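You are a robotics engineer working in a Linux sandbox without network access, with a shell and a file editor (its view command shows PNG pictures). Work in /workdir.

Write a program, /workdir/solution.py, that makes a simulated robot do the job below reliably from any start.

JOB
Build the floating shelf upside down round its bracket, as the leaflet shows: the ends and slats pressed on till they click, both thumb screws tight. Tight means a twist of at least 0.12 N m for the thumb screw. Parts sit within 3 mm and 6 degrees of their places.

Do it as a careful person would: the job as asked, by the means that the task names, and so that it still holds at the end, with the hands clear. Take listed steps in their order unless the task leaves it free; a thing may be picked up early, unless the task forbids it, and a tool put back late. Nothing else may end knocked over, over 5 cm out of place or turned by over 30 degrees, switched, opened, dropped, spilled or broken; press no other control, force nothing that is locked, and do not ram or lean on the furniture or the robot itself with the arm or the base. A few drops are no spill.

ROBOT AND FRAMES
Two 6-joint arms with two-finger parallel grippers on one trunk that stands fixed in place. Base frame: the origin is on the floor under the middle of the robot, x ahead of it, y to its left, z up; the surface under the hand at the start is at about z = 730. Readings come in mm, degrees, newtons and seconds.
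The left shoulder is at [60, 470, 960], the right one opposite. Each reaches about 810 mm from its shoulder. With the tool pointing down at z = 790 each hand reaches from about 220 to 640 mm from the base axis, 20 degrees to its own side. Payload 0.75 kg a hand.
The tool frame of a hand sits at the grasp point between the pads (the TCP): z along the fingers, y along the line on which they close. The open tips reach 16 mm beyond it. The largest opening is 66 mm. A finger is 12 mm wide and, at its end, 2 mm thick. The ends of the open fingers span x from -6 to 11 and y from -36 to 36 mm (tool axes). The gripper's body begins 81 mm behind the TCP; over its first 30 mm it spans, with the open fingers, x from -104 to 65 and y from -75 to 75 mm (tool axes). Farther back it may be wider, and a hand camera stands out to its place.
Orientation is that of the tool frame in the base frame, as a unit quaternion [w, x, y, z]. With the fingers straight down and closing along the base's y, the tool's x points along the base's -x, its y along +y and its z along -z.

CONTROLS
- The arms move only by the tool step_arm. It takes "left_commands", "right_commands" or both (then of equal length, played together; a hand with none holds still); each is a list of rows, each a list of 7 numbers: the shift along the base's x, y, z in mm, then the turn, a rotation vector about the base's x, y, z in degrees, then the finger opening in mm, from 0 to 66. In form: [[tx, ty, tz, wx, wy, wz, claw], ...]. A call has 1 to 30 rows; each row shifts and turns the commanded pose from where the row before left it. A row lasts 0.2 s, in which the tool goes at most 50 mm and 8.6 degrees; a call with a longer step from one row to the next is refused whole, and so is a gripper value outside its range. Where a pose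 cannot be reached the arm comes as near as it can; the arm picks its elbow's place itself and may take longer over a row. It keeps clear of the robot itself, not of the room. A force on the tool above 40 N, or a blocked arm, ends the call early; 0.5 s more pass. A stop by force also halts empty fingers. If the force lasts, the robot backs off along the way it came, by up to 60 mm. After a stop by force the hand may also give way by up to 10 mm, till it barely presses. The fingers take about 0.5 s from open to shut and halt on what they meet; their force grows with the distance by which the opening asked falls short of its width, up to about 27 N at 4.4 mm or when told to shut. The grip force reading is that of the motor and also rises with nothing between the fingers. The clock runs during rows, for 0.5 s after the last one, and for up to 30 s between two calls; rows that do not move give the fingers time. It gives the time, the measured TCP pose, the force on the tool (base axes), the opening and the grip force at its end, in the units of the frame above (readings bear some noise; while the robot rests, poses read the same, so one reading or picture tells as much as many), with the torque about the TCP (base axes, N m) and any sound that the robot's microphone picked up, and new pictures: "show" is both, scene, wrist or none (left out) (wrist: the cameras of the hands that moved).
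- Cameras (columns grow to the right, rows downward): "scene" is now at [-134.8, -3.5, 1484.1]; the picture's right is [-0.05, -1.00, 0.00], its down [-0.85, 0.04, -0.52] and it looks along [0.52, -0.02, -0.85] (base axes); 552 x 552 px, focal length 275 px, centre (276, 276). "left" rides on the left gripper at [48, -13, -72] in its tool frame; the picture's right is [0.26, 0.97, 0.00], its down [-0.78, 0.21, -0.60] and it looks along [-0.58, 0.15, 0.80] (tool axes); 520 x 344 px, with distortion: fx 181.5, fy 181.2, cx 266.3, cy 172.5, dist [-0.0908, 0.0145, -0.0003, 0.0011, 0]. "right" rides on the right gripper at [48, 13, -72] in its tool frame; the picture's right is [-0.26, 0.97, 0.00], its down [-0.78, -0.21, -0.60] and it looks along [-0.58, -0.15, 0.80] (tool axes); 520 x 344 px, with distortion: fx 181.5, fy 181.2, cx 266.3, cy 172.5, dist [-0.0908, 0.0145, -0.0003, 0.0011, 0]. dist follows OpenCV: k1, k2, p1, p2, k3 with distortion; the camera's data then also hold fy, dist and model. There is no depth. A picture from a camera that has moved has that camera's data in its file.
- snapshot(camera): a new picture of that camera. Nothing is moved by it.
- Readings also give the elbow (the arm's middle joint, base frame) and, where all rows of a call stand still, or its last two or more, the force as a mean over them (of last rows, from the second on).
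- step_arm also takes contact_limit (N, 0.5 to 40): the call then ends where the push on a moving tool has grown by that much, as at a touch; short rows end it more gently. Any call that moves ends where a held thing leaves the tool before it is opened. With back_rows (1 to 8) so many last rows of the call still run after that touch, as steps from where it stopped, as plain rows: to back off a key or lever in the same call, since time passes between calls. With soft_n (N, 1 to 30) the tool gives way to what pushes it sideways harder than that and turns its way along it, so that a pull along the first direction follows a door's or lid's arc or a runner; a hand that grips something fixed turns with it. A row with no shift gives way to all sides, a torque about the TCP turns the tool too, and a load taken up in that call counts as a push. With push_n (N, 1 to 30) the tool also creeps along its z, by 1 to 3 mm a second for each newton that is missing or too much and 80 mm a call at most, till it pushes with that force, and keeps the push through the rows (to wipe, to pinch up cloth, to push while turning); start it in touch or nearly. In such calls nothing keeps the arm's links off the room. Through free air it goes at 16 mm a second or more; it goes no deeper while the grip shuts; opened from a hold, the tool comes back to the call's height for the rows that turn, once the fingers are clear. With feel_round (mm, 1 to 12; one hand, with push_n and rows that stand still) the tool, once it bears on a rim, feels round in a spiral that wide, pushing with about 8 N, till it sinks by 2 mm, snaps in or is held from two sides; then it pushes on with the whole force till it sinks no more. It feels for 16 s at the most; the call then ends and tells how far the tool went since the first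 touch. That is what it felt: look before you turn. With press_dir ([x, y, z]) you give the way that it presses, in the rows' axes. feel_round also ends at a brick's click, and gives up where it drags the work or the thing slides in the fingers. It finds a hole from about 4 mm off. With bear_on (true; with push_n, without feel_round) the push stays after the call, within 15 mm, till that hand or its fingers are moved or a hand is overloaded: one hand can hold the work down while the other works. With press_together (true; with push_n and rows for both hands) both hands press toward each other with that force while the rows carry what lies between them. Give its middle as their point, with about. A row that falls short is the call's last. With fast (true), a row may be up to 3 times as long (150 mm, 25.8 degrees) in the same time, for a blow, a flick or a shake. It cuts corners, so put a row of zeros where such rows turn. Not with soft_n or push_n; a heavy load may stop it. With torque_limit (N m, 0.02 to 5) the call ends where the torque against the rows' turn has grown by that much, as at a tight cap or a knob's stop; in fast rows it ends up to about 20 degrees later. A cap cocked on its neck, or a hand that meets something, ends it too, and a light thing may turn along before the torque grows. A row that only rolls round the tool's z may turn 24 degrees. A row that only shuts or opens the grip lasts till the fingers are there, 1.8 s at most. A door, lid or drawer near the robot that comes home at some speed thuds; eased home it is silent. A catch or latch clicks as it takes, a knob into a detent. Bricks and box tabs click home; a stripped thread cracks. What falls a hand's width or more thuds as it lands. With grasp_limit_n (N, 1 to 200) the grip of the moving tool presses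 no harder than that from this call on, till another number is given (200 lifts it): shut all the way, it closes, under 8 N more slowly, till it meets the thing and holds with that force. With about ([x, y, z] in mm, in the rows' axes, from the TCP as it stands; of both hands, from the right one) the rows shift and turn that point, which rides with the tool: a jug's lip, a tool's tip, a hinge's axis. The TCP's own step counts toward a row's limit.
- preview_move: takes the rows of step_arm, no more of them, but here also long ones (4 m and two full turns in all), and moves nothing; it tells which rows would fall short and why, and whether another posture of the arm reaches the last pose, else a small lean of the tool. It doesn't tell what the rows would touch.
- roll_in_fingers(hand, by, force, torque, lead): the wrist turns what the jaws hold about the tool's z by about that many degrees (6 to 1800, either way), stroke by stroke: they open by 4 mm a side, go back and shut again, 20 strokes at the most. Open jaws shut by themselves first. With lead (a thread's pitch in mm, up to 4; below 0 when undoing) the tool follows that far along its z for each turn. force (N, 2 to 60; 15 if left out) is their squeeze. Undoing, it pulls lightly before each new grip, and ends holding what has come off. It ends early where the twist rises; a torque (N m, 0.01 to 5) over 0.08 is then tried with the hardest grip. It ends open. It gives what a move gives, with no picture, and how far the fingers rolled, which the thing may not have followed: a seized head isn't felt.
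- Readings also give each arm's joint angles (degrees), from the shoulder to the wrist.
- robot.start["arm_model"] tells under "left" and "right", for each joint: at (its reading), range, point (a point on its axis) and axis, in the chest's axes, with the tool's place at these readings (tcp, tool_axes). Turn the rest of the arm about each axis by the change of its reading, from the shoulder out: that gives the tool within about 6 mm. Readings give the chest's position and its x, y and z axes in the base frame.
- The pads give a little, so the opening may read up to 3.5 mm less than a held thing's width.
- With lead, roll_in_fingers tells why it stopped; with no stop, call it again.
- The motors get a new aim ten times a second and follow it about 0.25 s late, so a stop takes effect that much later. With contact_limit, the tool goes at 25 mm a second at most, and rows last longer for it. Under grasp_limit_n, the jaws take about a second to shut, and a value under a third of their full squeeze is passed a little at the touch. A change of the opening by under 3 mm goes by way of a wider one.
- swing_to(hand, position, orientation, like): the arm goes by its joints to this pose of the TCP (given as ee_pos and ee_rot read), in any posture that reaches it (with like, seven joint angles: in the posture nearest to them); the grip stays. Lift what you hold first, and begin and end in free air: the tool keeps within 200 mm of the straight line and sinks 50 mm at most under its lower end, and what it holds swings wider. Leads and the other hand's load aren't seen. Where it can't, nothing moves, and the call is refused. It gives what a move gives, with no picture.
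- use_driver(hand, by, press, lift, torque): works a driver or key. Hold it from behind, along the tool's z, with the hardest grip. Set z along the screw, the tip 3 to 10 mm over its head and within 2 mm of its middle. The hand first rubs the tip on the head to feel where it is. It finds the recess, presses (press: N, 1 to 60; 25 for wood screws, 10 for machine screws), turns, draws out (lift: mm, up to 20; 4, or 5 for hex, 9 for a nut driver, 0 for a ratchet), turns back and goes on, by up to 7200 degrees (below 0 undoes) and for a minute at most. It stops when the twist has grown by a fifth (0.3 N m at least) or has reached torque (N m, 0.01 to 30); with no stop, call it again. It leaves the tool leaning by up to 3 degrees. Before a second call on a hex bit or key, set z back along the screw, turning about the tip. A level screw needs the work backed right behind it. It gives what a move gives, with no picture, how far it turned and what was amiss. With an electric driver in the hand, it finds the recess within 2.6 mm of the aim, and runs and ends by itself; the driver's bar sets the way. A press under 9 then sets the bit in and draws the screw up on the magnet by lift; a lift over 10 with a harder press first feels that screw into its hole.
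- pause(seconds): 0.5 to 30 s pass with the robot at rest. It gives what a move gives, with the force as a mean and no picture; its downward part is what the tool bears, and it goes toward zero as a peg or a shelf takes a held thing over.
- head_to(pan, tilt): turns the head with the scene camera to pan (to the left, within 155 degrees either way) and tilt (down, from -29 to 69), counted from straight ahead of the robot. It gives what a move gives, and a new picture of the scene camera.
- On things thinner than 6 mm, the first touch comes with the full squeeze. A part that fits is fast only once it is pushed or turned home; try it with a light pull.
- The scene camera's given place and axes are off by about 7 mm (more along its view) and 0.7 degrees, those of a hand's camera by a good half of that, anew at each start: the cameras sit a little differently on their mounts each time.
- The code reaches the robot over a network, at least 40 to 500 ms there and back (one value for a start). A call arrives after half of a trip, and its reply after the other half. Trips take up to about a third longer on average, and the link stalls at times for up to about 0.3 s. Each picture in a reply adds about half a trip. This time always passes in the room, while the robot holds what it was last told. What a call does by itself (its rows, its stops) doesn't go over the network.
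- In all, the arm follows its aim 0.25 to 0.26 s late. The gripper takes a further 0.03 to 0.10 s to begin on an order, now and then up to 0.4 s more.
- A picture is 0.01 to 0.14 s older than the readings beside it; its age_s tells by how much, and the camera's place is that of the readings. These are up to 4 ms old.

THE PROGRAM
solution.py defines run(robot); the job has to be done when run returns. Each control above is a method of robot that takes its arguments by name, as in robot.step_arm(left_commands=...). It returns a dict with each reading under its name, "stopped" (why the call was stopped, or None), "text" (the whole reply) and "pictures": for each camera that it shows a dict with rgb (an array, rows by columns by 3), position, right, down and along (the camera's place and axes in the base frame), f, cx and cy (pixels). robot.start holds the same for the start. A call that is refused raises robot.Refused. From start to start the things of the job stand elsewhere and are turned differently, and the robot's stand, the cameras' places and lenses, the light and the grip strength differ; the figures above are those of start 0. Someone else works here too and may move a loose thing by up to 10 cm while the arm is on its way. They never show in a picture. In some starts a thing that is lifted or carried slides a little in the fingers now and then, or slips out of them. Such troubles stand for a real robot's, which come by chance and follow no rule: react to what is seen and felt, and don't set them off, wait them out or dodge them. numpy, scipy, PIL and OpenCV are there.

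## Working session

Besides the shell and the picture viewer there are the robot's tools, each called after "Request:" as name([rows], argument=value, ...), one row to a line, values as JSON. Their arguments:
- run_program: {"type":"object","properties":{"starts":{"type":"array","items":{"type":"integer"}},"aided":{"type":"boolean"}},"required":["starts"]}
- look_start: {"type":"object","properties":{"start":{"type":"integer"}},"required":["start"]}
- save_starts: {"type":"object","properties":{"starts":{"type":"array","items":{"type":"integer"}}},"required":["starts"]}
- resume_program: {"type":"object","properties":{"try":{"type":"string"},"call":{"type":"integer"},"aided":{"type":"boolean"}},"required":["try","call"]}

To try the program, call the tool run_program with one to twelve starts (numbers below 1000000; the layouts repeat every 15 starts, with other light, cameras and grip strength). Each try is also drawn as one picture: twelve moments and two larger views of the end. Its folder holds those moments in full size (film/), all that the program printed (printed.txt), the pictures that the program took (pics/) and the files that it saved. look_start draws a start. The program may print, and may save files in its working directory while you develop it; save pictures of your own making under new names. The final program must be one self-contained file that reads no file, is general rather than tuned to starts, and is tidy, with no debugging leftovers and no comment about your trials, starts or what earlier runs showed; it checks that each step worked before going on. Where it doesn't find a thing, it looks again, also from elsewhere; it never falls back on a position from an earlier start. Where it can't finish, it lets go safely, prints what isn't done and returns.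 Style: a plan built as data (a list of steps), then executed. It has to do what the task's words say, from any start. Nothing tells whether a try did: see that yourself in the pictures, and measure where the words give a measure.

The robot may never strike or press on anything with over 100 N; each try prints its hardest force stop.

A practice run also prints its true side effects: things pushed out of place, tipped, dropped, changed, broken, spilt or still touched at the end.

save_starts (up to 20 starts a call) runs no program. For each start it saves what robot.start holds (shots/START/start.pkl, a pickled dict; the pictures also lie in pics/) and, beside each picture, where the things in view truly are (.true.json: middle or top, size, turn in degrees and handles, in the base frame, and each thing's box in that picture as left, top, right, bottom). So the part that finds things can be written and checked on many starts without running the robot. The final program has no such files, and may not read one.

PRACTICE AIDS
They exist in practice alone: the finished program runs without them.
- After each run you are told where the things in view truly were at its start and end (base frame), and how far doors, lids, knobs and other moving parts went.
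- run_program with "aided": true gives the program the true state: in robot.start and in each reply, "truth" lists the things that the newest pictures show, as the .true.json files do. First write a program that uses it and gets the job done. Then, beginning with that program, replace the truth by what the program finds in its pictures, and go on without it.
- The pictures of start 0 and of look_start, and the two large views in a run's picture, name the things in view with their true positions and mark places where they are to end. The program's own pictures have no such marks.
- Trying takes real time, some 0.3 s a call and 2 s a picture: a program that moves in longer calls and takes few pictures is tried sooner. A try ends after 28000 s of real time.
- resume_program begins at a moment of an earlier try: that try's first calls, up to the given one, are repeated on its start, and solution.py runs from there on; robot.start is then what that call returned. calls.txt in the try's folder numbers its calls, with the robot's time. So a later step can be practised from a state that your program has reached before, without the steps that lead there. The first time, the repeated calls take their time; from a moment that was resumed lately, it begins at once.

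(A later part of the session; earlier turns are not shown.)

```bash
cd /workdir; cat src/j_handling.py src/m_plan.py
```

```text
# ---------------------------------------------------------------- taking, carrying and leaving parts

EASY_LEG, DETOUR_COST = 7.0, 1.5


def outward(arm, place):
    """The level direction from an arm's shoulder to a pose. Joints have the least play that way."""
    return unit((place[:3, 3] - shoulder(arm.hand)) * (1, 1, 0))


def load(arm, force, point):
    """The force and torque at the tool that make a force at some point."""
    return np.r_[force, np.cross(point - arm.pose[:3, 3], force)]


def tool_for(arm, place):
    return place @ inverse(arm.held.link.value)


def holds(arm, width):
    return abs(arm.width + 1.2 - width) < min(2.5, width / 2)


def take_hold(arm, part, grasp, refuge):
    part.put(part.pose, arm)
    arm.held, part.grasp, part.refuge = part, grasp, refuge
    part.square_to_pads()


def pick(bench, arm, part, grasp):
    """Shuts the fingers on a part, after a look from the side and two on the way down."""
    apart = [] if part is bench.panel else [part]
    look_from(bench, arm, part.middle, not_along(part.length))
    bench.check(arm, part, 3)
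    away = Z - 0.2 * outward(arm, part.pose)
    travel(bench, arm, moved(part.pose @ grasp.pose, 65 * away), 12)
    bench.check(arm, part, 0.7)
    arm.opening = opening_for(bench, part.pose @ grasp.pose, grasp.width, *apart)[0]
    arm.glide(moved(part.pose @ grasp.pose, 30 * Z + 2 * away), rest=1)
    bench.check(arm, part, 0.5)
    target = part.pose @ grasp.pose
    for height in (18, 6, 0):
        arm.glide(moved(target, height * Z), 5)
    arm.go(target, grasp.within, 4, tries=6)
    say('at', part.name, gap(target, arm.pose))
    arm.grip(0)
    if not holds(arm, grasp.width):
        let_go(bench, arm)
        raise Trouble(f"the fingers missed the {part.name}")
    take_hold(arm, part, grasp, part.pose)


def let_go(bench, arm, on=None):
    """Opens the fingers no wider than they need, draws them off, and only then opens them wide."""
    part, arm.held = arm.held, None
    if part:
        part.put(part.pose, on)
    arm.grip(opening_for(bench, arm.pose, arm.width + 1.2, part)[0])
    arm.glide(moved(arm.pose, 45 * Z), 6)
    arm.grip(FULL_OPENING)


def lift(bench, arm):
    arm.glide(moved(arm.pose, 60 * Z), 8, rest=1)
    bench.look(arm)


def hand_over(bench, taker, grasp, place, refuge):
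    """Has the other hand hold its part at a pose in the air, and takes it from there."""
    giver, part = taker.other, taker.other.held
    travel(bench, giver, tool_for(giver, place), 8)
    bench.look(giver)
    taker.opening = FULL_OPENING
    travel(bench, taker, part.pose @ grasp.pose @ shift(z=-STAND_OFF), 12)
    for back, size in ((70, 4), (35, 2), (18, 1.2)):
        taker.glide(part.pose @ grasp.pose @ shift(z=-back), 8, rest=1)
        view = bench.look(taker, {part: seen_from(grasp.pose @ PINCH, np.repeat([size, 0.6 * size], 3))})
        taker.opening = min(grasp.width + 16, FULL_OPENING) if back < 70 else FULL_OPENING
    if agreement([view], part)[0] < 0.4:
        raise Trouble(f"the {part.name} is not seen well in the {giver.hand} hand")
    target = part.pose @ grasp.pose
    taker.glide(target, 4)
    taker.go(target, 2, 4)
    say('at', part.name, gap(target, taker.pose))
    taker.grip(0)
    if not holds(taker, grasp.width):
        raise Trouble(f"the {taker.hand} hand missed the {part.name}")
    giver.held = None
    take_hold(taker, part, grasp, refuge)
    giver.grip(giver.width + 16)
    giver.glide(giver.pose @ shift(z=-STAND_OFF), 8)
    park(bench, giver)
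    bench.look(taker)


def set_out(bench, leg):
    """Gets a part off the bench and into the hand of a leg."""
    part, arm, grasp = leg.start.part, leg.arm, leg.grasp
    say('LEG', part.name, leg.cost, arm.hand, type(leg.start).__name__, gap(np.eye(4), grasp.pose).round(), leg.goal.place[:3, 3], heading(leg.goal.place))
    if isinstance(leg.start, Passing):
        _, given, place = leg.start.ways[bench.arms.index(arm), GRASPS[part.shape].index(grasp)]
        pick(bench, arm.other, part, given)
        lift(bench, arm.other)
        hand_over(bench, arm, grasp, place, leg.goal.place)
    else:
        pick(bench, arm, part, grasp)
        lift(bench, arm)


def put_down(bench, arm, place):
    """Sets the held part down lightly, and looks where it has come to lie."""
    part, away = arm.held, Z - 0.15 * outward(arm, place)
    if part.shape is SCREW and stand_screw(bench, arm, place):
        return
    travel(bench, arm, tool_for(arm, moved(place, 50 * away)), 12)
    for height in (25, 10, 3):
        bench.look(arm)
        arm.glide(tool_for(arm, moved(place, height * away)), 5)
    for _ in range(3):
        height = part.pose[2, 3] - place[2, 3]
        arm.through([tool_for(arm, moved(place, height * Z))] * 2, push=load(arm, -2 * Z, part.middle))
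        if part.pose[2, 3] - place[2, 3] > height - 0.8:
            break
    aside = (part.pose - place)[:3, 3] * (1, 1, 0)
    let_go(bench, arm)
    part.put(moved(place, aside))
    bench.check(arm, part, 1.8)


def starts_of(bench, part):
    """The ways to get hold of a part: as it lies, or else by way of the other hand."""
    start = Stop(bench, part, part.pose)
    yield start
    yield Passing(start)


def in_zone(part, zone):
    return any(body.shape.clearance(carry(inverse(body.pose) @ part.pose, part.shape.points)).min() < 0 for body in zone)


def clear(bench, zone, parts):
    """Carries off those of some parts that reach into a zone, which is a list of bodies."""
    for part in parts:
        if in_zone(part, zone):
            leg = next((leg for start in starts_of(bench, part) if (leg := best_detour(start, zone)).arm), None)
            if leg is None:
                raise Trouble(f"there is no other place for the {part.name}")
            set_out(bench, leg)
            put_down(bench, leg.arm, leg.goal.place)


def best_route(bench, parts, goals):
    """The first leg of the best way to one of some stops: straight, by a free spot, or from hand to hand."""
    for starts in zip(*[starts_of(bench, part) for part in parts]):
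        leg = Leg(np.inf)
        if isinstance(starts[0], Stop) or parts[0].shape is SCREW:
            for start, goal in itertools.product(starts, goals):
                leg = cheapest([leg, best_leg(start, goal, leg.cost)])
        if leg.cost > EASY_LEG:
            detour = cheapest(best_detour(start, [], goals) for start in starts)
            leg = cheapest([leg, detour._replace(cost=detour.cost + DETOUR_COST)])
        if leg.arm:
            return leg
    return Leg(np.inf)


def fetch(bench, name, seat, lift_by=0.0):
    """Gets a loose part into a hand that reaches its seat. Gives the arm, and the seat turned to suit."""
    for _ in range(4):
        parts = bench.loose(name)
        seats, zone = alike(parts[0].shape, seat), [Body(parts[0].shape.surround(8), [bench.panel.link, Link(seat)])]
        clear(bench, zone, [part for part in bench.loose() if part.name != name])
        first = [part for part in parts if in_zone(part, zone)] or [part for part in parts if tilt(part.pose) > 60]
        for group in (first[:1], parts):
            goals = [Stop(bench, (group or parts)[0], bench.panel.pose @ each, 1, lift_by) for each in seats]
            if (leg := best_route(bench, group, goals)).arm:
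                break
        else:
            raise Trouble(f"no hand can bring the {name} to its place")
        set_out(bench, leg)
        if leg.goal in goals:
            return leg.arm, seats[goals.index(leg.goal)]
        put_down(bench, leg.arm, leg.goal.place)
    raise Trouble(f"the {name} did not get to its place")


def drag(bench, target):
    """Slides the panel over the board toward a pose."""
    panel = bench.panel
    leg = best_leg(Stop(bench, panel, panel.pose), Stop(bench, panel, target, lift=80))
    if leg.arm is None:
        raise Trouble("no hand can slide the panel")
    arm, height = leg.arm, panel.pose[2, 3]
    pick(bench, arm, panel, leg.grasp)
    goal = tool_for(arm, target)
    goal[2, 3] = arm.pose[2, 3]
    arm.glide(goal, 5, rest=2)
    arm.glide(moved(goal, (goal - arm.pose)[:3, 3] * (0.7, 0.7, 0)), 2, rest=2)
    let_go(bench, arm)
    panel.put(shift(*panel.pose[:2, 3], height) @ turn(Z, heading(panel.pose)))
    bench.check(arm, panel, 3)
# ---------------------------------------------------------------- the plan

PANEL_X, TRIES = 16.0, 5


def reach_cost(bench, place):
    """How hard the work is for the arms with the panel in a pose."""
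    total, bush_costs = 0, []
    for step in PLAN:
        if step.act is fit:
            part = next(part for part in bench.kit if part.name == step.name)
            own = [grasp.cost for grasp in GRASPS[part.shape]]
            costs = np.min([Stop(bench, part, place @ seat, 1).costs + own for seat in alike(part.shape, step.seat)], (0, 2))
            total += costs.min()
            bush_costs += [costs.sum()] * (part.shape is SCREW)
        elif step.act is tighten:
            tools = np.array(alike(SCREW, place @ step.seat @ shift(z=20) @ DOWN))
            total += 2 * min(strain(arm, tools).min() for arm in bench.arms)
    return total + min(bush_costs)


def lane_to(bench, target, part):
    """What must be free of a part for the panel to slide to a pose, and for the hands to work there."""
    margin = {END: 16, SCREW: 16, BRACKET: 1}.get(part.shape, 4)
    return [Body(PANEL.surround(margin), [Link(between(bench.panel.pose, target, share))]) for share in (0, 0.5, 1)]


def panel_target(bench):
    """Where on the board the panel is best reached, with the fewest things in its way."""
    options = [bench.board.pose @ shift(PANEL_X, y) for y in range(-30, 61, 5)]
    costs = [reach_cost(bench, place) + 1.5 * sum(in_zone(part, lane_to(bench, place, part)) for part in bench.loose())
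             for place in options]
    say('targets', np.round(costs, 1))
    return options[np.argmin(costs)]


def panel_is_near(bench, _):
    if bench.target is None:
        return False
    begun = any(part.seat is not None for part in bench.kit)
    miss = gap(bench.target, bench.panel.pose)
    return any(part.shape is SLAT and part.fast for part in bench.kit) or (
        norm(miss[:2]) < (18 if begun else 9) and abs(miss[5]) < (8 if begun else 4))


def bring_panel(bench, _):
    if bench.target is None:
        bench.target = panel_target(bench)
    for part in bench.loose():
        clear(bench, lane_to(bench, bench.target, part), [part])
    drag(bench, bench.target)


def fit(bench, step):
    """Brings a part to its seat and seats it."""
    arm, seat = fetch(bench, step.name, step.seat, step.lift)
    job = Seating(bench, arm, seat)
    step.how(job)
    job.part.link.value, job.part.seat = job.seat, step.seat


def is_fitted(bench, step):
    return bench.part_in(step.seat) is not None


def is_tight(bench, step):
    return is_fitted(bench, step) and bench.part_in(step.seat).fast


Step = collections.namedtuple("Step", "what act done name seat how lift", defaults=(None, None, None, 0.0))
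ACROSS = turn(Z, 90)
BUSHES = {"right": shift(-32, ARMS[0], 48), "left": shift(-32, ARMS[1], 48)}
PLAN = [
    Step("find the board and the panel", lambda bench, _: get_bearings(bench), lambda bench, _: bench.surveyed),
    Step("find the parts", lambda bench, _: find_missing(bench), lambda bench, _: not bench.missing()),
    Step("slide the panel within reach of both hands", bring_panel, panel_is_near),
    *[Step(f"set the {side} rib in its groove", fit, is_fitted, "rib", shift(-4, y, 5), seat_rib)
      for side, y in zip(("right", "middle", "left"), GROOVES)],
    Step("set the spar across the ribs", fit, is_fitted, "spar", shift(-4, 0, 10) @ ACROSS, seat_spar),
    *[Step(f"press the {side} end on", fit, is_fitted, "end", shift(-4, y, 10), seat_end)
      for side, y in zip(("right", "left"), DOWELS)],
    Step("slide the bracket through the spar", fit, is_fitted, "bracket", shift(-8.5, 0, 10.3), seat_bracket),
    *[Step(f"press the {name} on", fit, is_fitted, name, shift(x, 0, 42) @ ACROSS, seat_slat, 7.0)
      for name, x in (("plain slat", 24), ("drilled slat", -32))],
    *[step for side, seat in BUSHES.items() for step in (
        Step(f"put the {side} thumb screw in", fit, is_fitted, "thumb screw", seat, seat_screw, -THREAD_START),
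        Step(f"tighten the {side} thumb screw", tighten, is_tight, "thumb screw", seat))],
]


def free_hand(bench, arm):
    """Gets a hand empty and clear after some trouble. A part that it still holds is put back."""
    part = arm.held
    arm.send([], rest=3)
    if part and not holds(arm, part.grasp.width):
        arm.held = None
        part.lose()
    if arm.held and part is not bench.panel and part.refuge is not None:
        refuge, part.refuge = part.refuge, None
        if arm.pose[2, 3] < BOARD_Z + 100:
            lift(bench, arm)
        put_down(bench, arm, refuge)
    elif arm.pose[2, 3] < BOARD_Z + 90 or arm.held:
        let_go(bench, arm)


def recover(bench):
    """Frees the hands. One that has come up to the other's part draws back first."""
    for arm in sorted(bench.arms, key=lambda arm: arm.held is not None):
        for _ in range(3):
            try:
                if not arm.held and norm((arm.pose - arm.other.pose)[:3, 3]) < 2 * STAND_OFF:
                    arm.grip(arm.width + 16)
                    arm.glide(arm.pose @ shift(z=-STAND_OFF / 2), 8)
                    park(bench, arm)
                free_hand(bench, arm)
                break
            except Exception as trouble:
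                print("While freeing a hand:", trouble)
                say('TROUBLE2', trouble, '' if isinstance(trouble, Trouble) else traceback.format_exc())
    arm.opening = FULL_OPENING


def next_step(bench):
    for part in bench.loose():
        if part.absences > 1:
            say('ABSENT', part.name)
            part.lose()
    return next((step for step in PLAN if not step.done(bench, step)), None)


def run(robot):
    bench, tries = Bench(robot), collections.Counter()
    while (step := next_step(bench)) and tries[step.what] < TRIES:
        say('STEP', step.what)
        try:
            step.act(bench, step)
        except Exception as trouble:
            print(f"Could not {step.what}: {trouble}")
            say('TROUBLE', step.what, trouble, '' if isinstance(trouble, Trouble) else traceback.format_exc())
            tries[step.what] += 1
            recover(bench)
    for arm in bench.arms:
        try:
            park(bench, arm)
        except Trouble as trouble:
            print("While clearing the hands:", trouble)
    undone = [step.what for step in PLAN if not step.done(bench, step)]
    print("Not done: " + "; ".join(undone) if undone else "The shelf is built, and both thumb screws are tight.")
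```

```bash
cd /workdir; cat src/k_seating.py; cat dev/hooks.py
```

```text
# ---------------------------------------------------------------- seating parts on the panel

MOUTH = -51.5


class Seating:
    """Moves a held part near its seat on the panel, or on another base.

    Offsets are in the seat's axes, with x and y counted away from the arm's shoulder. Dips are the
    angles by which the far end and the far side of the part hang low.
    """

    def __init__(self, bench, arm, seat, base=None):
        self.bench, self.arm, self.part, self.seat, self.clicks = bench, arm, arm.held, seat, arm.clicks
        self.base = base or bench.panel
        way = outward(arm, self.place) @ self.place[:3, :3]
        self.signs, self.out = np.where(way < -1e-3, -1, 1), abs(way)
        self.signs[2] = 1
        self.side = np.cross(Z, self.out)

    @property
    def place(self):
        return self.base.pose @ self.seat

    @property
    def offset(self):
        return gap(self.place, self.part.pose)[:3] * self.signs

    @property
    def clicked(self):
        return self.arm.clicks > self.clicks

    def tool(self, offset, dips=(0, 0)):
        angles = -self.signs[1] * dips[1], self.signs[0] * dips[0], 0
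        return tool_for(self.arm, self.place @ twist(np.r_[self.signs * offset, angles]))

    def check(self):
        if self.base is self.bench.panel:
            self.bench.check(self.arm, self.base)
        else:
            self.bench.look(self.arm)

    def hover(self, offset, dips=(0, 0), above=32):
        """Comes down to an offset, with looks on the way."""
        slope = Z - 0.2 * self.out
        travel(self.bench, self.arm, self.tool(offset + above * slope, dips), 12)
        self.check()
        for height in (16, 7):
            self.arm.glide(self.tool(offset + height * slope, dips), 4)
            self.bench.look(self.arm)
        self.arm.glide(self.tool(offset, dips), 4)
        say('hover', offset, self.offset)

    def bear(self, spots, force, dips=(0, 0)):
        """Passes over some spots while bearing down. Tells how far the part sank."""
        height = self.offset[2]
        self.arm.through([self.tool(np.r_[spot[:2], height], dips) for spot in spots],
                         push=load(self.arm, -force * Z, self.part.pose[:3, 3]))
        say(' bear', spots[-1][:2], force, (gap(self.place, self.part.pose) * np.r_[self.signs, 1, 1, 1]).round(1), tru(self.arm, self.part.name[:4]))
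        return height - self.offset[2]

    def sweep(self, rim, dips, way, dither, back=2.2):
        """Creeps along a way with a low corner bearing on the rim, and levels the part as it sinks in."""
        along, share, sunk = -back, 1.0, self.bear([-back * way] * 3, 3, dips)
        for _ in range(20):
            inside = self.offset[2] < rim - 2.2
            share = max(0.0, share - 0.34 * inside)
            step = 0.8 * (sunk < 1 or share > 0)
            spots = [(along + step * k / 6) * way + np.sin(k * np.pi / 3) * dither for k in range(1, 7)]
            along, sunk = along + step, self.bear(spots, 3 + 1.5 * inside, np.multiply(dips, share))
            if self.clicked or along > 5 or (share == 0 and sunk < 1 and self.offset[2] < 2.5):
                break

    def leave(self):
        """Takes the load off, lets go, and gives the part's offset as it is then seen, if it is seen."""
        self.bear([self.offset] * 2, 1)
        let_go(self.bench, self.arm, self.base)
        self.part.fast = self.clicked
        return self.inspect()

    def inspect(self, spread=None):
        """Looks for the part in its seat, and gives how far its corners are from their places."""
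        part = self.part
        left = part.link.value
        part.put(self.place, self.base)
        self.check()
        view = self.bench.look(self.arm, {part: spread or (0.8, 0.4, 2, 0.3, 100 / part.shape.high[0], 0.3)})
        misses = carry(part.link.value, part.shape.corners) - carry(self.seat, part.shape.corners)
        say('FINAL', part.name, gap(self.seat, part.link.value), 'high', misses[:, 2].max(), agreement([view], part))
        if agreement([view], part)[0] < 0.48 and not part.fast:
            part.link.value = left
            part.lose()
            raise Trouble(f"the {part.name} is not seen in its place")
        return misses


def lowest(part, dips):
    """How far a part's low corner hangs under the middle of its foot."""
    return np.radians(dips) @ part.shape.high[:2]


def press(bench, point):
    """Presses on a point of the panel's axes with shut fingers. Tells whether a click was heard."""
    tools = np.array([shift(*point) @ turn(Z, way) @ turn(Y, lean) @ DOWN @ shift(-3.5, 0, -16.3)
                      for way in range(0, 360, 15) for lean in (0, 10, -10, 20, -20)])
    costs = np.array([strain(arm, bench.panel.pose @ tools) + 30 * (1 + tools[:, 2, 2]) for arm in bench.arms])
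    side, index = np.unravel_index(costs.argmin(), costs.shape)
    arm, clicks = bench.arms[side], bench.arms[side].clicks
    park(bench, arm.other)
    travel(bench, arm, moved(bench.panel.pose @ tools[index], 40 * Z), 8)
    bench.check(arm, bench.panel)
    tool = bench.panel.pose @ tools[index]
    arm.grip(0)
    arm.glide(moved(tool, 4 * Z), 4)
    for force in (5, 9, 14, 20):
        if arm.clicks == clicks:
            arm.through([moved(tool, Z * (arm.pose - tool)[2, 3])] * 3, push=load(arm, -force * Z, carry(bench.panel.pose, point)))
            say('press', force, (arm.pose - tool)[:3, 3], tru(arm, 'slat'))
    arm.through([arm.pose] * 2)
    arm.glide(moved(arm.pose, 45 * Z), 6)
    arm.grip(FULL_OPENING)
    bench.check(arm, bench.panel)
    return arm.clicks > clicks


def press_home(job, places):
    """Presses on the part at some places along its length till it clicks."""
    top = {END: 32}.get(job.part.shape, 6)
    for x in places:
        job.part.fast = job.part.fast or press(job.bench, carry(job.seat, (x, 0, top)))
    if not job.part.fast:
        raise Trouble(f"the {job.part.name} did not click")


def seat_rib(job):
    rim = 5 + lowest(job.part, (3, 3))
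    job.hover((rim + 3) * Z - 2.8 * job.out, (3, 3))
    job.sweep(rim, (3, 3), job.out, 2.5 * job.side)
    job.bear([job.offset + 1.0 * X] * 3, 5)
    if job.leave()[:, 2].max() > 1.8:
        raise Trouble("the rib rides on the rim of its groove")


def seat_spar(job):
    """Pecks till the spar's notches take the ribs, then slides it along them into theirs.

    It is never slid lengthwise while it bears on the ribs, for that would roll them over.
    """
    job.hover(np.array([0, -5, 35.0]))
    for tried, x in enumerate(np.resize([0, 0.7, -0.7, 0, 1.4, -1.4, 0.4, 2.1, -2.1], 27)):
        if tried:
            job.arm.glide(job.tool((x, -5, 42)), 4)
            if tried % 3 == 0:
                job.check()
            job.arm.glide(job.tool((x, -5, 35)), 3)
        stalls = 0
        while stalls < 2 and job.offset[2] > 25:
            stalls += job.bear([(x, -5)] * 2, 2.5 + stalls) < 1
        if job.offset[2] <= 25:
            break
    else:
        raise Trouble("the spar's notches did not take the ribs")
    for _ in range(8):
        if job.offset[2] < 15.5 or job.bear([(0, -4.5)] * 2, 4, (0, 2)) < 1:
            break
    job.sweep(14, (0, 2), Y, 0.8 * Y, 3.5)
    job.bear([(0, job.offset[1])] * 3, 6)
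    if job.offset[2] > 6:
        raise Trouble("the ribs' notches did not take the spar")
    job.leave()


def seat_end(job):
    rim = 6 + lowest(job.part, (1, 2))
    job.hover((rim + 3) * Z - 2.8 * job.out, (1, 2), 40)
    job.sweep(rim, (1, 2), job.out, 2.5 * job.side)
    job.bear([job.offset] * 3, 8)
    if not job.clicked and job.offset[2] > 4:
        raise Trouble("the end did not find its dowels")
    job.leave()
    press_home(job, (0,))


def seat_bracket(job):
    """Feels for the spar's windows with the arms' tips, held a little low, and slides the bracket in."""
    arm, part = job.arm, job.part

    def tool(x, y, z):
        return tool_for(arm, job.place @ shift(x + 50, y, z + 16) @ turn(Y, 2.5) @ shift(-50, 0, -16))

    def reach():
        """How far the arm that lags is from its place."""
        return (carry(inverse(job.place) @ part.pose, [(50, y, 16) for y in ARMS])[:, 0] - 50).min()

    travel(job.bench, arm, tool(MOUTH - 14, 0, 25), 8)
    job.check()
    try:
        for y in (0, 1, -1, 0, 2, -2, 0.5, -0.5):
            arm.glide(tool(MOUTH - 9, y, 8), 4)
            job.check()
            arm.glide(tool(MOUTH - 4, y, 3), 3)
            job.bench.look(arm)
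            for k in range(7):
                arm.through([tool(MOUTH + min(k, 3) - 0.5, y + side, 2.5 - 0.8 * k) for side in (0.7, -0.7, 0)], push=np.zeros(6))
            arm.glide(tool(MOUTH + 8, y, -1), 1.5, push=np.zeros(6))
            job.check()
            say('bracket', y, reach(), tru(arm, 'bracket', 'panel'))
            if reach() > MOUTH + 4:
                break
        else:
            raise Trouble("the bracket's arms did not find the windows")
        for x in (-30, -20, -10, -3, 0, 0, 0, 0):
            if x or abs(job.offset[0]) > 0.7:
                arm.glide(tool(x, 0, -0.03 * (x - MOUTH)), 2)
                job.check()
                say('slide', x, gap(job.place, part.pose), tru(arm, 'bracket', 'panel'))
        if reach() < -3:
            raise Trouble("the bracket stuck on its way in")
    except Trouble:
        if holds(arm, part.grasp.width):
            arm.glide(tool(MOUTH - 12, 0, 0), 3)
        raise
    job.leave()


def seat_slat(job):
    dips = (0, -3.5)
    job.hover(np.array([0, -0.5, 8.0]), dips, 40)
    job.bear([(0, 0)] * 3, 2.5, dips)
    for radius in (0.8, 1.4, 2.0, 1.0):
        if not job.clicked:
            job.bear(ring(0, 0, 0, radius, 8), 3, dips)
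    job.leave()
    press_home(job, (150, -150))


def sink_screw(job, depth):
    """Feels for a hole with the screw's tip, lowers the screw into it and lets go. Gives its depth."""
    arm, part = job.arm, job.part
    job.hover(3 * Z, above=40)
    for radius in (0, 0.7, 1.2, 1.7, 2.2, 2.7, 1.5):
        if job.offset[2] > -2:
            job.bear(ring(0, 0, 0, radius, 6), 1.5)
    if job.offset[2] <= -2:
        arm.glide(job.tool(-8 * Z), 1.5)
        job.bench.look(arm)
    if job.offset[2] > -4:
        raise Trouble("the thumb screw did not find its hole")
    for z in (-13, -depth):
        arm.glide(job.tool(z * Z), 1.5)
    job.bear([(0, 0)] * 2, 1)
    let_go(job.bench, arm, job.base)
    job.seat = job.seat @ shift(z=-depth)
    job.inspect((0.3, 0.3, 3.5, 1, 1, 0))


def seat_screw(job):
    sink_screw(job, THREAD_START + 2)
    job.seat = job.seat @ shift(z=job.offset[2])


def stand_screw(bench, arm, place):
    """If a pose is that of a screw in a bush or in the block, stands the held screw there."""
    holes = [(bench.panel, bush, THREAD_START + 2) for bush in bushes(bench)]
    for base, hole, depth in holes + [(bench.board, shift(*hole), BLOCK_DEPTH - 1) for hole in BLOCK_HOLES]:
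        if norm((base.pose @ hole - place)[:2, 3]) < 6:
            sink_screw(Seating(bench, arm, hole @ turn(Z, heading(inverse(base.pose @ hole) @ place)), base), depth)
            return True
    return False


# ---------------------------------------------------------------- tightening

STROKE, KNOB_OPENING, TIGHT = 160.0, 42.0, 0.13


class Winder:
    """Turns a thumb screw that stands in its bush, stroke by stroke, with the fingers straight down."""

    def __init__(self, bench, screw):
        self.bench, self.screw = bench, screw
        tools = np.array(alike(SCREW, screw.pose @ shift(z=37.5) @ DOWN))
        self.arm = min(bench.arms, key=lambda arm: strain(arm, tools).min())

    @property
    def depth(self):
        return (self.screw.seat - self.screw.link.value)[2, 3]

    def tool(self, roll, aside=0.0):
        joints = self.arm.joints_for(self.screw.pose @ shift(z=37.5) @ DOWN)
        if np.isnan(joints).any():
            raise Trouble("no hand reaches the thumb screw")
        return self.arm.true_pose(np.r_[joints[:5], roll]) @ shift(-aside)

    def approach(self):
        arm = self.arm
        park(self.bench, arm.other)
        travel(self.bench, arm, moved(self.tool(-STROKE), 35 * Z), 8)
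        self.measure(2.5)
        arm.opening = KNOB_OPENING
        arm.glide(moved(self.tool(-STROKE), 8 * Z), 4)

    def measure(self, spread):
        self.bench.check(self.arm, self.bench.panel)
        view = self.bench.look(self.arm, {self.screw: (0, 0, spread, 0, 0, 0)})
        say('depth', self.depth, agreement([view], self.screw), tru(self.arm, 'screw', 'panel'))

    def grip(self, aside=0.0, within=1.5):
        """Shuts the fingers on the knob, which may lie aside of the axis, where it fills more of the pads."""
        arm = self.arm
        self.measure(1)
        tool = self.tool(arm.joints[5], aside)
        if arm.miss(tool, 0) > within + 0.5:
            arm.go(tool, within, 3, lever=0, tries=6)
            arm.relax()
        say('grip', gap(tool, arm.pose))
        arm.grip(0)
        if not holds(arm, 22.4):
            raise Trouble("the fingers missed the thumb screw")

    def stroke(self):
        """Turns the screw on, and tells whether the twist has risen to that of a tight screw."""
        arm = self.arm
        self.grip()
        try:
            arm.roll_to(STROKE, 20 if self.depth < THREAD_END - 2 else 8, torque_limit=TIGHT)
            resists = False
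        except Trouble:
            resists = "torque" in str(arm.reply["stopped"])
        say('stroke', resists, arm.joints[5], arm.torque, arm.width)
        arm.grip(KNOB_OPENING)
        arm.roll_to(-STROKE)
        return resists

    def restart(self):
        """Lifts a screw that has dropped past the start of its thread, and lowers it upright."""
        self.grip()
        for depth in (THREAD_START - 5, THREAD_START + 2):
            self.screw.link.value = self.screw.seat @ shift(z=-depth)
            self.arm.glide(self.tool(self.arm.joints[5]), 1.5, rest=1)
        self.arm.grip(KNOB_OPENING)
        self.arm.relax()
        self.measure(3)

    def finish(self):
        """A stop by torque winds back, so the last turn runs on till the pads slip. Tells whether it bit."""
        arm = self.arm
        self.grip(3.5, 1.0)
        arm.roll_to(arm.aim[5] + 20, 2)
        bites = abs(arm.torque[2]) > TIGHT + 0.03 and holds(arm, 22.4)
        say('finish', bites, arm.torque, arm.width)
        arm.grip(KNOB_OPENING)
        arm.roll_to(-STROKE)
        return bites


def tighten(bench, step):
    winder, idle = Winder(bench, bench.part_in(step.seat)), 0
    winder.approach()
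    if winder.depth > THREAD_END - 2 and not winder.screw.turned:
        winder.restart()
    for _ in range(20):
        winder.screw.turned = True
        if winder.stroke():
            winder.measure(1)
            winder.screw.fast = winder.depth > THREAD_END - 2 and winder.finish()
        idle = idle + 1 if winder.depth > THREAD_END - 1 else 0
        if winder.screw.fast or idle > 5:
            break
    winder.arm.glide(moved(winder.arm.pose, 45 * Z), 6)
    winder.arm.grip(FULL_OPENING)
    if not winder.screw.fast:
        winder.screw.turned = False
        raise Trouble("the thumb screw did not get tight")
import pickle,os,time,traceback
np.set_printoptions(precision=2,suppress=True,linewidth=220)
START=int(os.getcwd().split('start')[-1]) if 'start' in os.getcwd() else 0
LOG=open('dev.txt','w',buffering=1) if 'start' in os.getcwd() else None
STATE={'t':0,'n':0,'calls':0}
def NOTE(*a): pass
def say(*a): print('[%d c%d]'%(STATE['t'],STATE['calls']),*[('%.2f'%x if isinstance(x,(float,np.floating)) else re.sub(r'(?<=\[) +|(?<= ) +| +(?=\])','',str(x))) for x in a],file=LOG)
def _draw(view,s=1.5):
    im=cv2.resize(np.ascontiguousarray(view.rgb[...,::-1]),None,fx=s,fy=s,interpolation=cv2.INTER_CUBIC)
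    for m in gather([view],None,2,4):
        hit=(m.strength*np.exp(-.5*(m.offsets/.9)**4)).max(1)
        for p,h in zip(m.pixels,hit): cv2.circle(im,tuple(np.int32(((p+.5)*s-.5)*16)),12,(0,255,0) if h>.3 else (255,0,255),-1,cv2.LINE_AA,4)
    return np.ascontiguousarray(im[::-1,::-1]) if view.rgb.shape[0]!=view.rgb.shape[1] else im
_look=Bench.look
def _hook_look(self,arm,sought=None,*a,**k):
    t=time.process_time(); before=arm.pose; old={p:p.link.value for p in self.bodies}; v=_look(self,arm,sought,*a,**k); t=time.process_time()-t
    STATE['n']+=1; n=STATE['n']; im=_draw(v); cv2.putText(im,'%d t%d %s'%(n,STATE['t'],arm.hand),(4,14),0,.5,(0,255,255),1); cv2.imwrite('v%03d.jpg'%n,im)
    txt=' '.join('%s:%.2f/%d%s'%(p.name,*agreement([v],p),str(gap(old[p],p.link.value).round(1))+_terr(p)) for p in dict.fromkeys([*(sought or {}),*([arm.held] if arm.held else [])]) if p in old)
    txt+=''.join(' ABS:%s%d'%(p.name[:4],p.absences) for p in self.loose() if p.absences)
    say('  look',n,arm.hand[0],'%.1fs'%t,gap(before,arm.pose).round(1),'P%.2f/%d B%.2f/%d'%(*agreement([v],self.panel),*agreement([v],self.board)),txt)
    pickle.dump(dict(rgb=v.rgb,focal=v.focal,centre=v.centre,dist=v.dist,tool=arm.pose,mount=arm.mount.value,width=arm.width,hand=arm.hand,truth=STATE.get('truth'),old=[old.get(p) for p in self.parts],board=self.board.pose,joints=arm.joints,errors=arm.errors,parts=[(p.name,p.pose,'arm' if isinstance(p.on,Arm) else p.on and 'panel') for p in self.parts]),open('v%03d.pkl'%n,'wb'))
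    return v
Bench.look=_hook_look
CL=[]; _call=Arm.call
def _hook_call(self,control,**o):
    q=self.joints; r=_call(self,control,**o); CL.append((self.hand,control,o,q,self.joints,self.aim,self.wound,self.held and self.held.name,r['stopped'],r.get(self.hand+'_force'))); len(CL)%200 or pickle.dump(CL,open('cl.pkl','wb')); STATE['t']=r['t']; STATE['calls']+=1
    extra=[l for l in r['text'].split('\n') if not any(l.startswith(k) for k in ('t:','left_','right_','left j','right j','chest','head pan','truth'))]
    if extra or r['stopped']: say('  >>',control,' | '.join(extra)[:300])
    return r
Arm.call=_hook_call
_view=Bench.view
class _Tap:
    def __init__(s,r): s.r=r
    def snapshot(s,**k): x=s.r.snapshot(**k); STATE['truth']=x.get('truth') or []; return x
def _hook_view(self,arm):
    STATE['calls']+=1; r=self.robot; self.robot=_Tap(r)
    try: return _view(self,arm)
    finally: self.robot=r
def _terr(p):
    T=[x for x in STATE.get('truth',[]) if dict(slat='plain',end='end piece').get(p.name,p.name) in x['name'] and p.name!='board']
    if not T: return ''
    x=min(T,key=lambda x:norm(p.middle-x['centre'])); tilt=np.degrees(np.arccos(np.clip(p.pose[2,2],-1,1)))
    return ' E%s t%.1f/%d'%(str((p.middle-x['centre']).round(1)),tilt,x['tilt'])
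Bench.view=_hook_view
def tru(arm,*keys):
    return ' '.join('%s(%d,%d,%d)y%dt%d'%(k[0],*x['centre'],x['yaw'],x['tilt']) for k in keys for x in arm.reply.get('truth') or [] if k in x['name'])

_run=run
def run(robot):
    t=time.process_time()
    try: _run(robot)
    except Exception: say('CRASH',traceback.format_exc())
    say('END cpu',time.process_time()-t)
```

```bash
cd /workdir; cat dev/dry.py; echo ------; cat dev/sum.py; echo ------; cat dev/build.py; echo -----; cat dev/lib.py; echo ----; cat dev/mont.py; echo; cat dev/lay.py
```

```text
exec(open('/workdir/dev/lib.py').read())
import json
def tru(*a): return ''
def true_part_pose(x):
    n=x['name']; c=np.array(x['centre'],float); nm,sh=[(a,b) for a,b,_ in KIT if a in n][0]
    R=turn(Z,x['yaw']+(90 if sh in (RIB,END,PANEL,BRACKET) else 0))
    if x['tilt']:
        if sh is SCREW: R=turn(Z,TILTWAY(c))@turn(Y,x['tilt'])
        elif sh is BRACKET: R=R@turn(Y,x['tilt'])
        else: R=R@turn(X,90)
    return nm,shift(*c)@R@shift(*-(sh.low+sh.high)/2)
def fake(s,noise=0):
    f=glob.glob(f'shots/{s}/**/*scene*.true.json',recursive=True)
    th=json.load(open(f[0])); th=th if isinstance(th,list) else th.get('things',th)
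    st=pickle.load(open(f'shots/{s}/start.pkl','rb'))
    class R: start=st
    b=Bench(R); bd=[x for x in th if 'board' in x['name']][0]; b.board.put(shift(*bd['centre'][:2],739)@turn(Z,bd['yaw']+90))
    global TILTWAY
    TILTWAY=lambda c: 180 if c[0]-bd["centre"][0]>170 else 270
    for x in th:
        if any(a in x['name'] for a,*_ in KIT):
            nm,P=true_part_pose(x); b.missing(nm)[0].put(P)
    b.surveyed=True; return b
LEGS=[]
def set_out(bench,leg):
    part=leg.start.part; x=''
    if isinstance(leg.start,Passing):
        _,given,place=leg.start.ways[bench.arms.index(leg.arm),GRASPS[part.shape].index(leg.grasp)]
        x='PASS'; say(leg.arm.other.joints_for(place@given.pose),leg.arm.joints_for(place@leg.grasp.pose),hands_apart(given.pose,given.width,leg.grasp.pose,leg.grasp.width+16))
    LEGS.append('%s%s:%s%.0f'%(x,part.name[0],leg.arm.hand[0].upper(),leg.cost)); leg.arm.held=part
def put_down(bench,arm,place):
    LEGS[-1]+='>(%d,%d)'%tuple(carry(inverse(bench.board.pose),place[:3,3])[:2]); arm.held.put(place); arm.held=None
def drag(bench,t):
    leg=best_leg(Stop(bench,bench.panel,bench.panel.pose),Stop(bench,bench.panel,t,lift=80)); LEGS.append('DRAG%d:%.0f'%(round(gap(bench.board.pose,t)[1]),leg.cost)); bench.panel.put(t)
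if __name__=='__main__':
  for s in [int(a) for a in sys.argv[1:] if a[0]!='-']:
    b=fake(s); t=time.process_time(); LEGS.clear()
    try:
        while (step:=next_step(b)):
            if step.act is fit:
                arm,seat=fetch(b,step.name,step.seat,step.lift); p=arm.held; arm.held=None; p.put(b.panel.pose@seat@shift(z=-20*(p.shape is SCREW)),b.panel); p.seat=step.seat; p.fast=True
            else: step.act(b,step)
    except Trouble as e: LEGS.append('TROUBLE '+str(e))
    print(s,'%.0fs'%(time.process_time()-t),*LEGS,flush=True)
------
import sys,glob,re
# sum.py RUN [starts] : compact story of each try
for d in sorted(glob.glob(f'/workdir/runs/{int(sys.argv[1]):03d}_start*'),key=lambda d:int(d.split('start')[-1])):
    s=int(d.split('start')[-1])
    if len(sys.argv)>2 and str(s) not in sys.argv[2:]: continue
    L=open(d+'/dev.txt').read().split('\n'); out=[]; n=0
    for l in L:
        m=re.match(r'\[(\d+) c(\d+)\] +(\S+) ?(.*)',l)
        if not m:
            if 'Error' in l: out.append('!!'+l[:150])
            continue
        t,c,k,r=m.groups()
        if k=='look': n=int(r.split()[0])
        if k=='STEP':
            w=r.split(); out.append({'find':'F','slide':'P' if 'panel' in r else 'B','set':'r' if 'rib in' in r else 'S','press':'e' if ' end ' in r else 's','put':'t','tighten':'T'}[w[0]]+t)
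        if k in('TROUBLE','TROUBLE2','CRASH','ABSENT'): out.append('\n    <<%s t%s v%d %s>>'%(k,t,n,r[-110:].strip()))
        if k=='END': out.append('END%s %s'%(t,r))
    print(s,'L%d'%(s%15),*out)
    print('    =>',open(d+'/printed.txt').read().strip().split('\n')[-1][:150] if glob.glob(d+'/printed.txt') else 'running')
------
import glob,sys
# build.py [upto-letter] [extra files]: concatenates src into solution.py
up=sys.argv[1] if len(sys.argv)>1 else 'z'
t=''.join(open(f).read().rstrip('\n')+'\n\n\n' for f in sorted(glob.glob('/workdir/src/*.py')) if f.split('/')[-1][0]<=up)+''.join(open(f).read().rstrip('\n')+'\n\n\n' for f in sys.argv[2:])
open('/workdir/solution.py','w').write(t.rstrip('\n')+'\n'); compile(t,'solution.py','exec'); print(t.count('\n'),'lines')
-----
import glob,pickle,sys,time,os
for _f in sorted(glob.glob('/workdir/src/*.py')): exec(compile(open(_f).read(),_f,'exec'))
np.set_printoptions(precision=2,suppress=True,linewidth=190)
def camT(pic):
    u,_,v=np.linalg.svd(np.stack([pic['right'],pic['down'],pic['along']],1)); return pose(u@v,pic['position'])
def readT(st,h):
    q=st[h+'_ee_rot']; return pose(Rotation.from_quat([*q[1:],q[0]]).as_matrix(),st[h+'_ee_pos'])
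def draw(view,bodies=None,s=1.2,rot=True,text='',gamma=1):
    im=cv2.resize(np.ascontiguousarray(view.rgb[...,::-1]),None,fx=s,fy=s,interpolation=cv2.INTER_CUBIC)
    if gamma!=1: im=(255*(im/255.)**gamma).astype(np.uint8)
    for m in gather([view],bodies,2,3 if s>1.5 else 4):
        hit=(m.strength*np.exp(-.5*(m.offsets/.9)**4)).max(1)
        for p,h in zip(m.pixels,hit): cv2.circle(im,tuple(np.int32(((p+.5)*s-.5)*16)),12,(0,255,0) if h>.3 else (255,0,255),-1,cv2.LINE_AA,4)
    if rot and view.rgb.shape[0]!=view.rgb.shape[1]: im=np.ascontiguousarray(im[::-1,::-1])
    cv2.putText(im,str(text),(4,14),0,.5,(0,255,255),1)
    return im
def sheet(ims,cols,name='/workdir/pics/a.png'):
    h=max(i.shape[0] for i in ims); w=max(i.shape[1] for i in ims)
    W=np.zeros((h*((len(ims)+cols-1)//cols),w*cols,3),np.uint8)
    for k,i in enumerate(ims): W[k//cols*h:k//cols*h+i.shape[0],k%cols*w:k%cols*w+i.shape[1]]=i
    cv2.imwrite(name,W)
def survey(s): return [e for e in pickle.load(open(glob.glob(f'/workdir/runs/00[67]_start{s}/log.pkl')[0],'rb')) if 'pic' in e]
def truths(L):
    th={}
    for e in L:
        for x in e['truth'] or []: th[(x['name'],tuple(x['centre']))]=x
    return list(th.values())
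def true_bodies(th):
    B=[]
    for x in th:
        c=x['centre']; n=x['name']; z=x['foot_top_z'][0]; k=None
        if x['tilt']: continue
        if 'rib' in n: k='RIB',shift(c[0],c[1],z)@turn(Z,x['yaw']+90)
        if 'spar' in n: k='SPAR',shift(c[0],c[1],z)@turn(Z,x['yaw'])
        if 'end piece' in n: k='END',shift(c[0],c[1],z)@turn(Z,x['yaw']+90)
        if 'slat' in n: k=('DRILLED' if 'drill' in n and 'DRILLED' in globals() else 'SLAT'),shift(c[0],c[1],z)@turn(Z,x['yaw'])
        if 'panel' in n: k='PANEL',shift(c[0],c[1],z)@turn(Z,x['yaw']+90)
        if 'board' in n: k='BOARD',shift(c[0],c[1],739)@turn(Z,x['yaw']+90)
        if 'bracket' in n and 'BRACKET' in globals(): k='BRACKET',shift(c[0],c[1],z)@turn(Z,x['yaw']+90)
        if 'screw' in n and 'SCREW' in globals(): k='SCREW',shift(c[0],c[1],z)
        if k: b=Body(globals()[k[0]],[Link(k[1])]); b.name=k[0]; B.append(b)
    return B
MOUNTS=pickle.load(open('/workdir/dev/mounts.pkl','rb'))
def hand_view(e,s,B,mount=None):
    h=e['cam']; t=Link(readT(e['state'],h)); w=e['state'][h+'_gripper_width']
    v=View(e['pic'],[t,mount or Link(MOUNTS[s,h])],B+[Body(FINGER,[t,Link(finger_pose(sd,w))],1.0) for sd in (-1,1)]); v.tool=t; v.read=t.value; v.h=h; v.q=np.delete(e['state'][h+'_joint angles'],2); return v
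def ortho(v,T,ur,vr,s=4,grid=10,gamma=1,text=''):
    U,W=np.meshgrid(np.arange(ur[0],ur[1],1/s),np.arange(vr[1],vr[0],-1/s)); P=carry(inverse(v.pose)@T,np.stack([U,W,0*U],-1))
    uv=v.project(P).astype(np.float32); uv[P[...,2]<10]=-9
    im=cv2.remap(np.ascontiguousarray(v.rgb[...,::-1]),uv,None,cv2.INTER_CUBIC); im=(255*(im/255.)**gamma).astype(np.uint8)
    for u in range(int(np.ceil(ur[0]/grid))*grid,int(ur[1]),grid):
        x=int(round((u-ur[0])*s)); im[::3,x]=(255,0,0) ; 
        if u%(2*grid)==0: cv2.putText(im,str(u),(x+1,im.shape[0]-3),0,.35,(0,0,255))
    for w in range(int(np.ceil(vr[0]/grid))*grid+0,int(vr[1]),grid):
        y=min(int(round((vr[1]-w)*s)),im.shape[0]-1); im[y,::3]=(255,0,0)
        if w%(2*grid)==0: cv2.putText(im,str(w),(1,y-1),0,.35,(0,0,255))
    cv2.putText(im,str(text),(30,12),0,.45,(0,255,255))
    return im
def plot(series,w=400,h=260,title='',xr=None,yr=None,lines=True):
    im=np.full((h,w,3),255,np.uint8); X_=np.concatenate([s[0] for s in series]); Y_=np.concatenate([s[1] for s in series])
    x0,x1=xr or (X_.min(),X_.max()+1e-9); y0,y1=yr or (Y_.min(),Y_.max()+1e-9)
    f=lambda x,y:(int(40+(x-x0)/(x1-x0)*(w-50)),int(h-20-(y-y0)/(y1-y0)*(h-40)))
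    for v in np.linspace(y0,y1,5): cv2.line(im,f(x0,v),f(x1,v),(220,220,220)); cv2.putText(im,'%.2f'%v,(0,f(x0,v)[1]+3),0,.35,(0,0,0))
    for v in np.linspace(x0,x1,5): cv2.putText(im,'%.1f'%v,(f(v,y0)[0]-15,h-5),0,.35,(0,0,0))
    for k,s in enumerate(series):
        c=[(255,0,0),(0,0,255),(0,160,0),(200,0,200),(0,160,200),(100,100,100),(200,160,0),(0,0,0)][k%8]; P=[f(x,y) for x,y in zip(*s)]
        for a,b in zip(P,P[1:]):
            if lines: cv2.line(im,a,b,c,1,cv2.LINE_AA)
        for a in P: cv2.circle(im,a,2,c,-1)
    cv2.putText(im,title,(45,12),0,.45,(0,0,0)); return im
SHAPES=dict(rib=RIB,spar=SPAR,end=END,drilled=DRILLED,slat=SLAT,plain=SLAT,panel=PANEL,bracket=BRACKET,screw=SCREW,thumb=SCREW)
def say(*a): V and print('   ',*[np.round(x,2) if not isinstance(x,str) else x for x in a])
V='-v' in sys.argv
NOTE=say
def load_view(f):
    d=pickle.load(open(f,'rb')); tool=Link(d['tool']); parts=[]
    class A: link=tool
    for n,P,on in d['parts']:
        p=Part(n,SHAPES[n.split()[0]],P); parts.append(p)
        if on=='arm': p.put(P,A)
    fingers=[Body(FINGER,[tool,Link(finger_pose(s,d['width']))],1.0) for s in (-1,1)]
    v=View(dict(rgb=d['rgb'],f=d['focal'][0],fy=d['focal'][1],cx=d['centre'][0]+.5,cy=d['centre'][1]+.5,dist=d['dist']),[tool,Link(d['mount'])],[Part('board',STOCKED if d.get('stocked') else BOARD,d['board'])]+parts,fingers)
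    v.tool=tool; v.parts=parts; v.held=next((p for p in parts if p.on),None); v.fingers=fingers; v.d=d
    return v
def zoom(v,box,s=4,bodies=None,text=''):
    im=draw(v,bodies,s=s,rot=False)[box[1]*s:box[3]*s,box[0]*s:box[2]*s]; im=np.ascontiguousarray(im[::-1,::-1]); cv2.putText(im,str(text),(4,14),0,.5,(0,255,255),1); return im

def bare_bench(board,panel):
    b=Bench.__new__(Bench); b.random=np.random.default_rng(0); b.kit=[Part(n,s) for n,s,c in KIT for _ in range(c)]; b.board=Part('board',BOARD); b.panel=b.kit[0]; b.board.put(board); b.panel.put(panel); return b
----
import sys
from PIL import Image, ImageDraw
# usage: mont.py out cols scale rot files...
out,cols,scale,rot=sys.argv[1],int(sys.argv[2]),float(sys.argv[3]),int(sys.argv[4]); fs=sys.argv[5:]
ims=[]
for f in fs:
    crop=None
    if ':' in f:
        f,c=f.split(':'); crop=tuple(map(int,c.split(',')))
    im=Image.open(f).convert('RGB')
    if crop: im=im.crop(crop)
    if rot: im=im.rotate(rot,expand=True)
    im=im.resize((int(im.width*scale),int(im.height*scale)),Image.BICUBIC)
    ImageDraw.Draw(im).text((3,3),f.split('/')[-1],fill=(255,255,0))
    ims.append(im)
w=max(i.width for i in ims); h=max(i.height for i in ims)
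W=Image.new('RGB',(w*cols,h*((len(ims)+cols-1)//cols)))
for k,i in enumerate(ims): W.paste(i,((k%cols)*w,(k//cols)*h))
W.save(out)

import json,glob,numpy as np
for s in range(15):
    f=glob.glob(f'shots/{s}/**/*scene*.true.json',recursive=True)
    th=json.load(open(f[0])); th=th if isinstance(th,list) else th.get('things',th)
    b=[x for x in th if 'board' in x['name']][0]['centre']
    print(s,b[:2],' '.join('%s(%d,%d,%d|%d%s)'%(x['name'].replace('the ','')[:3],x['centre'][0]-b[0],x['centre'][1]-b[1],x['centre'][2],x['yaw'],'/%d'%x['tilt'] if x['tilt'] else '') for x in th if any(k in x['name'] for k in('rib','spar','end p','brack','screw'))))
```

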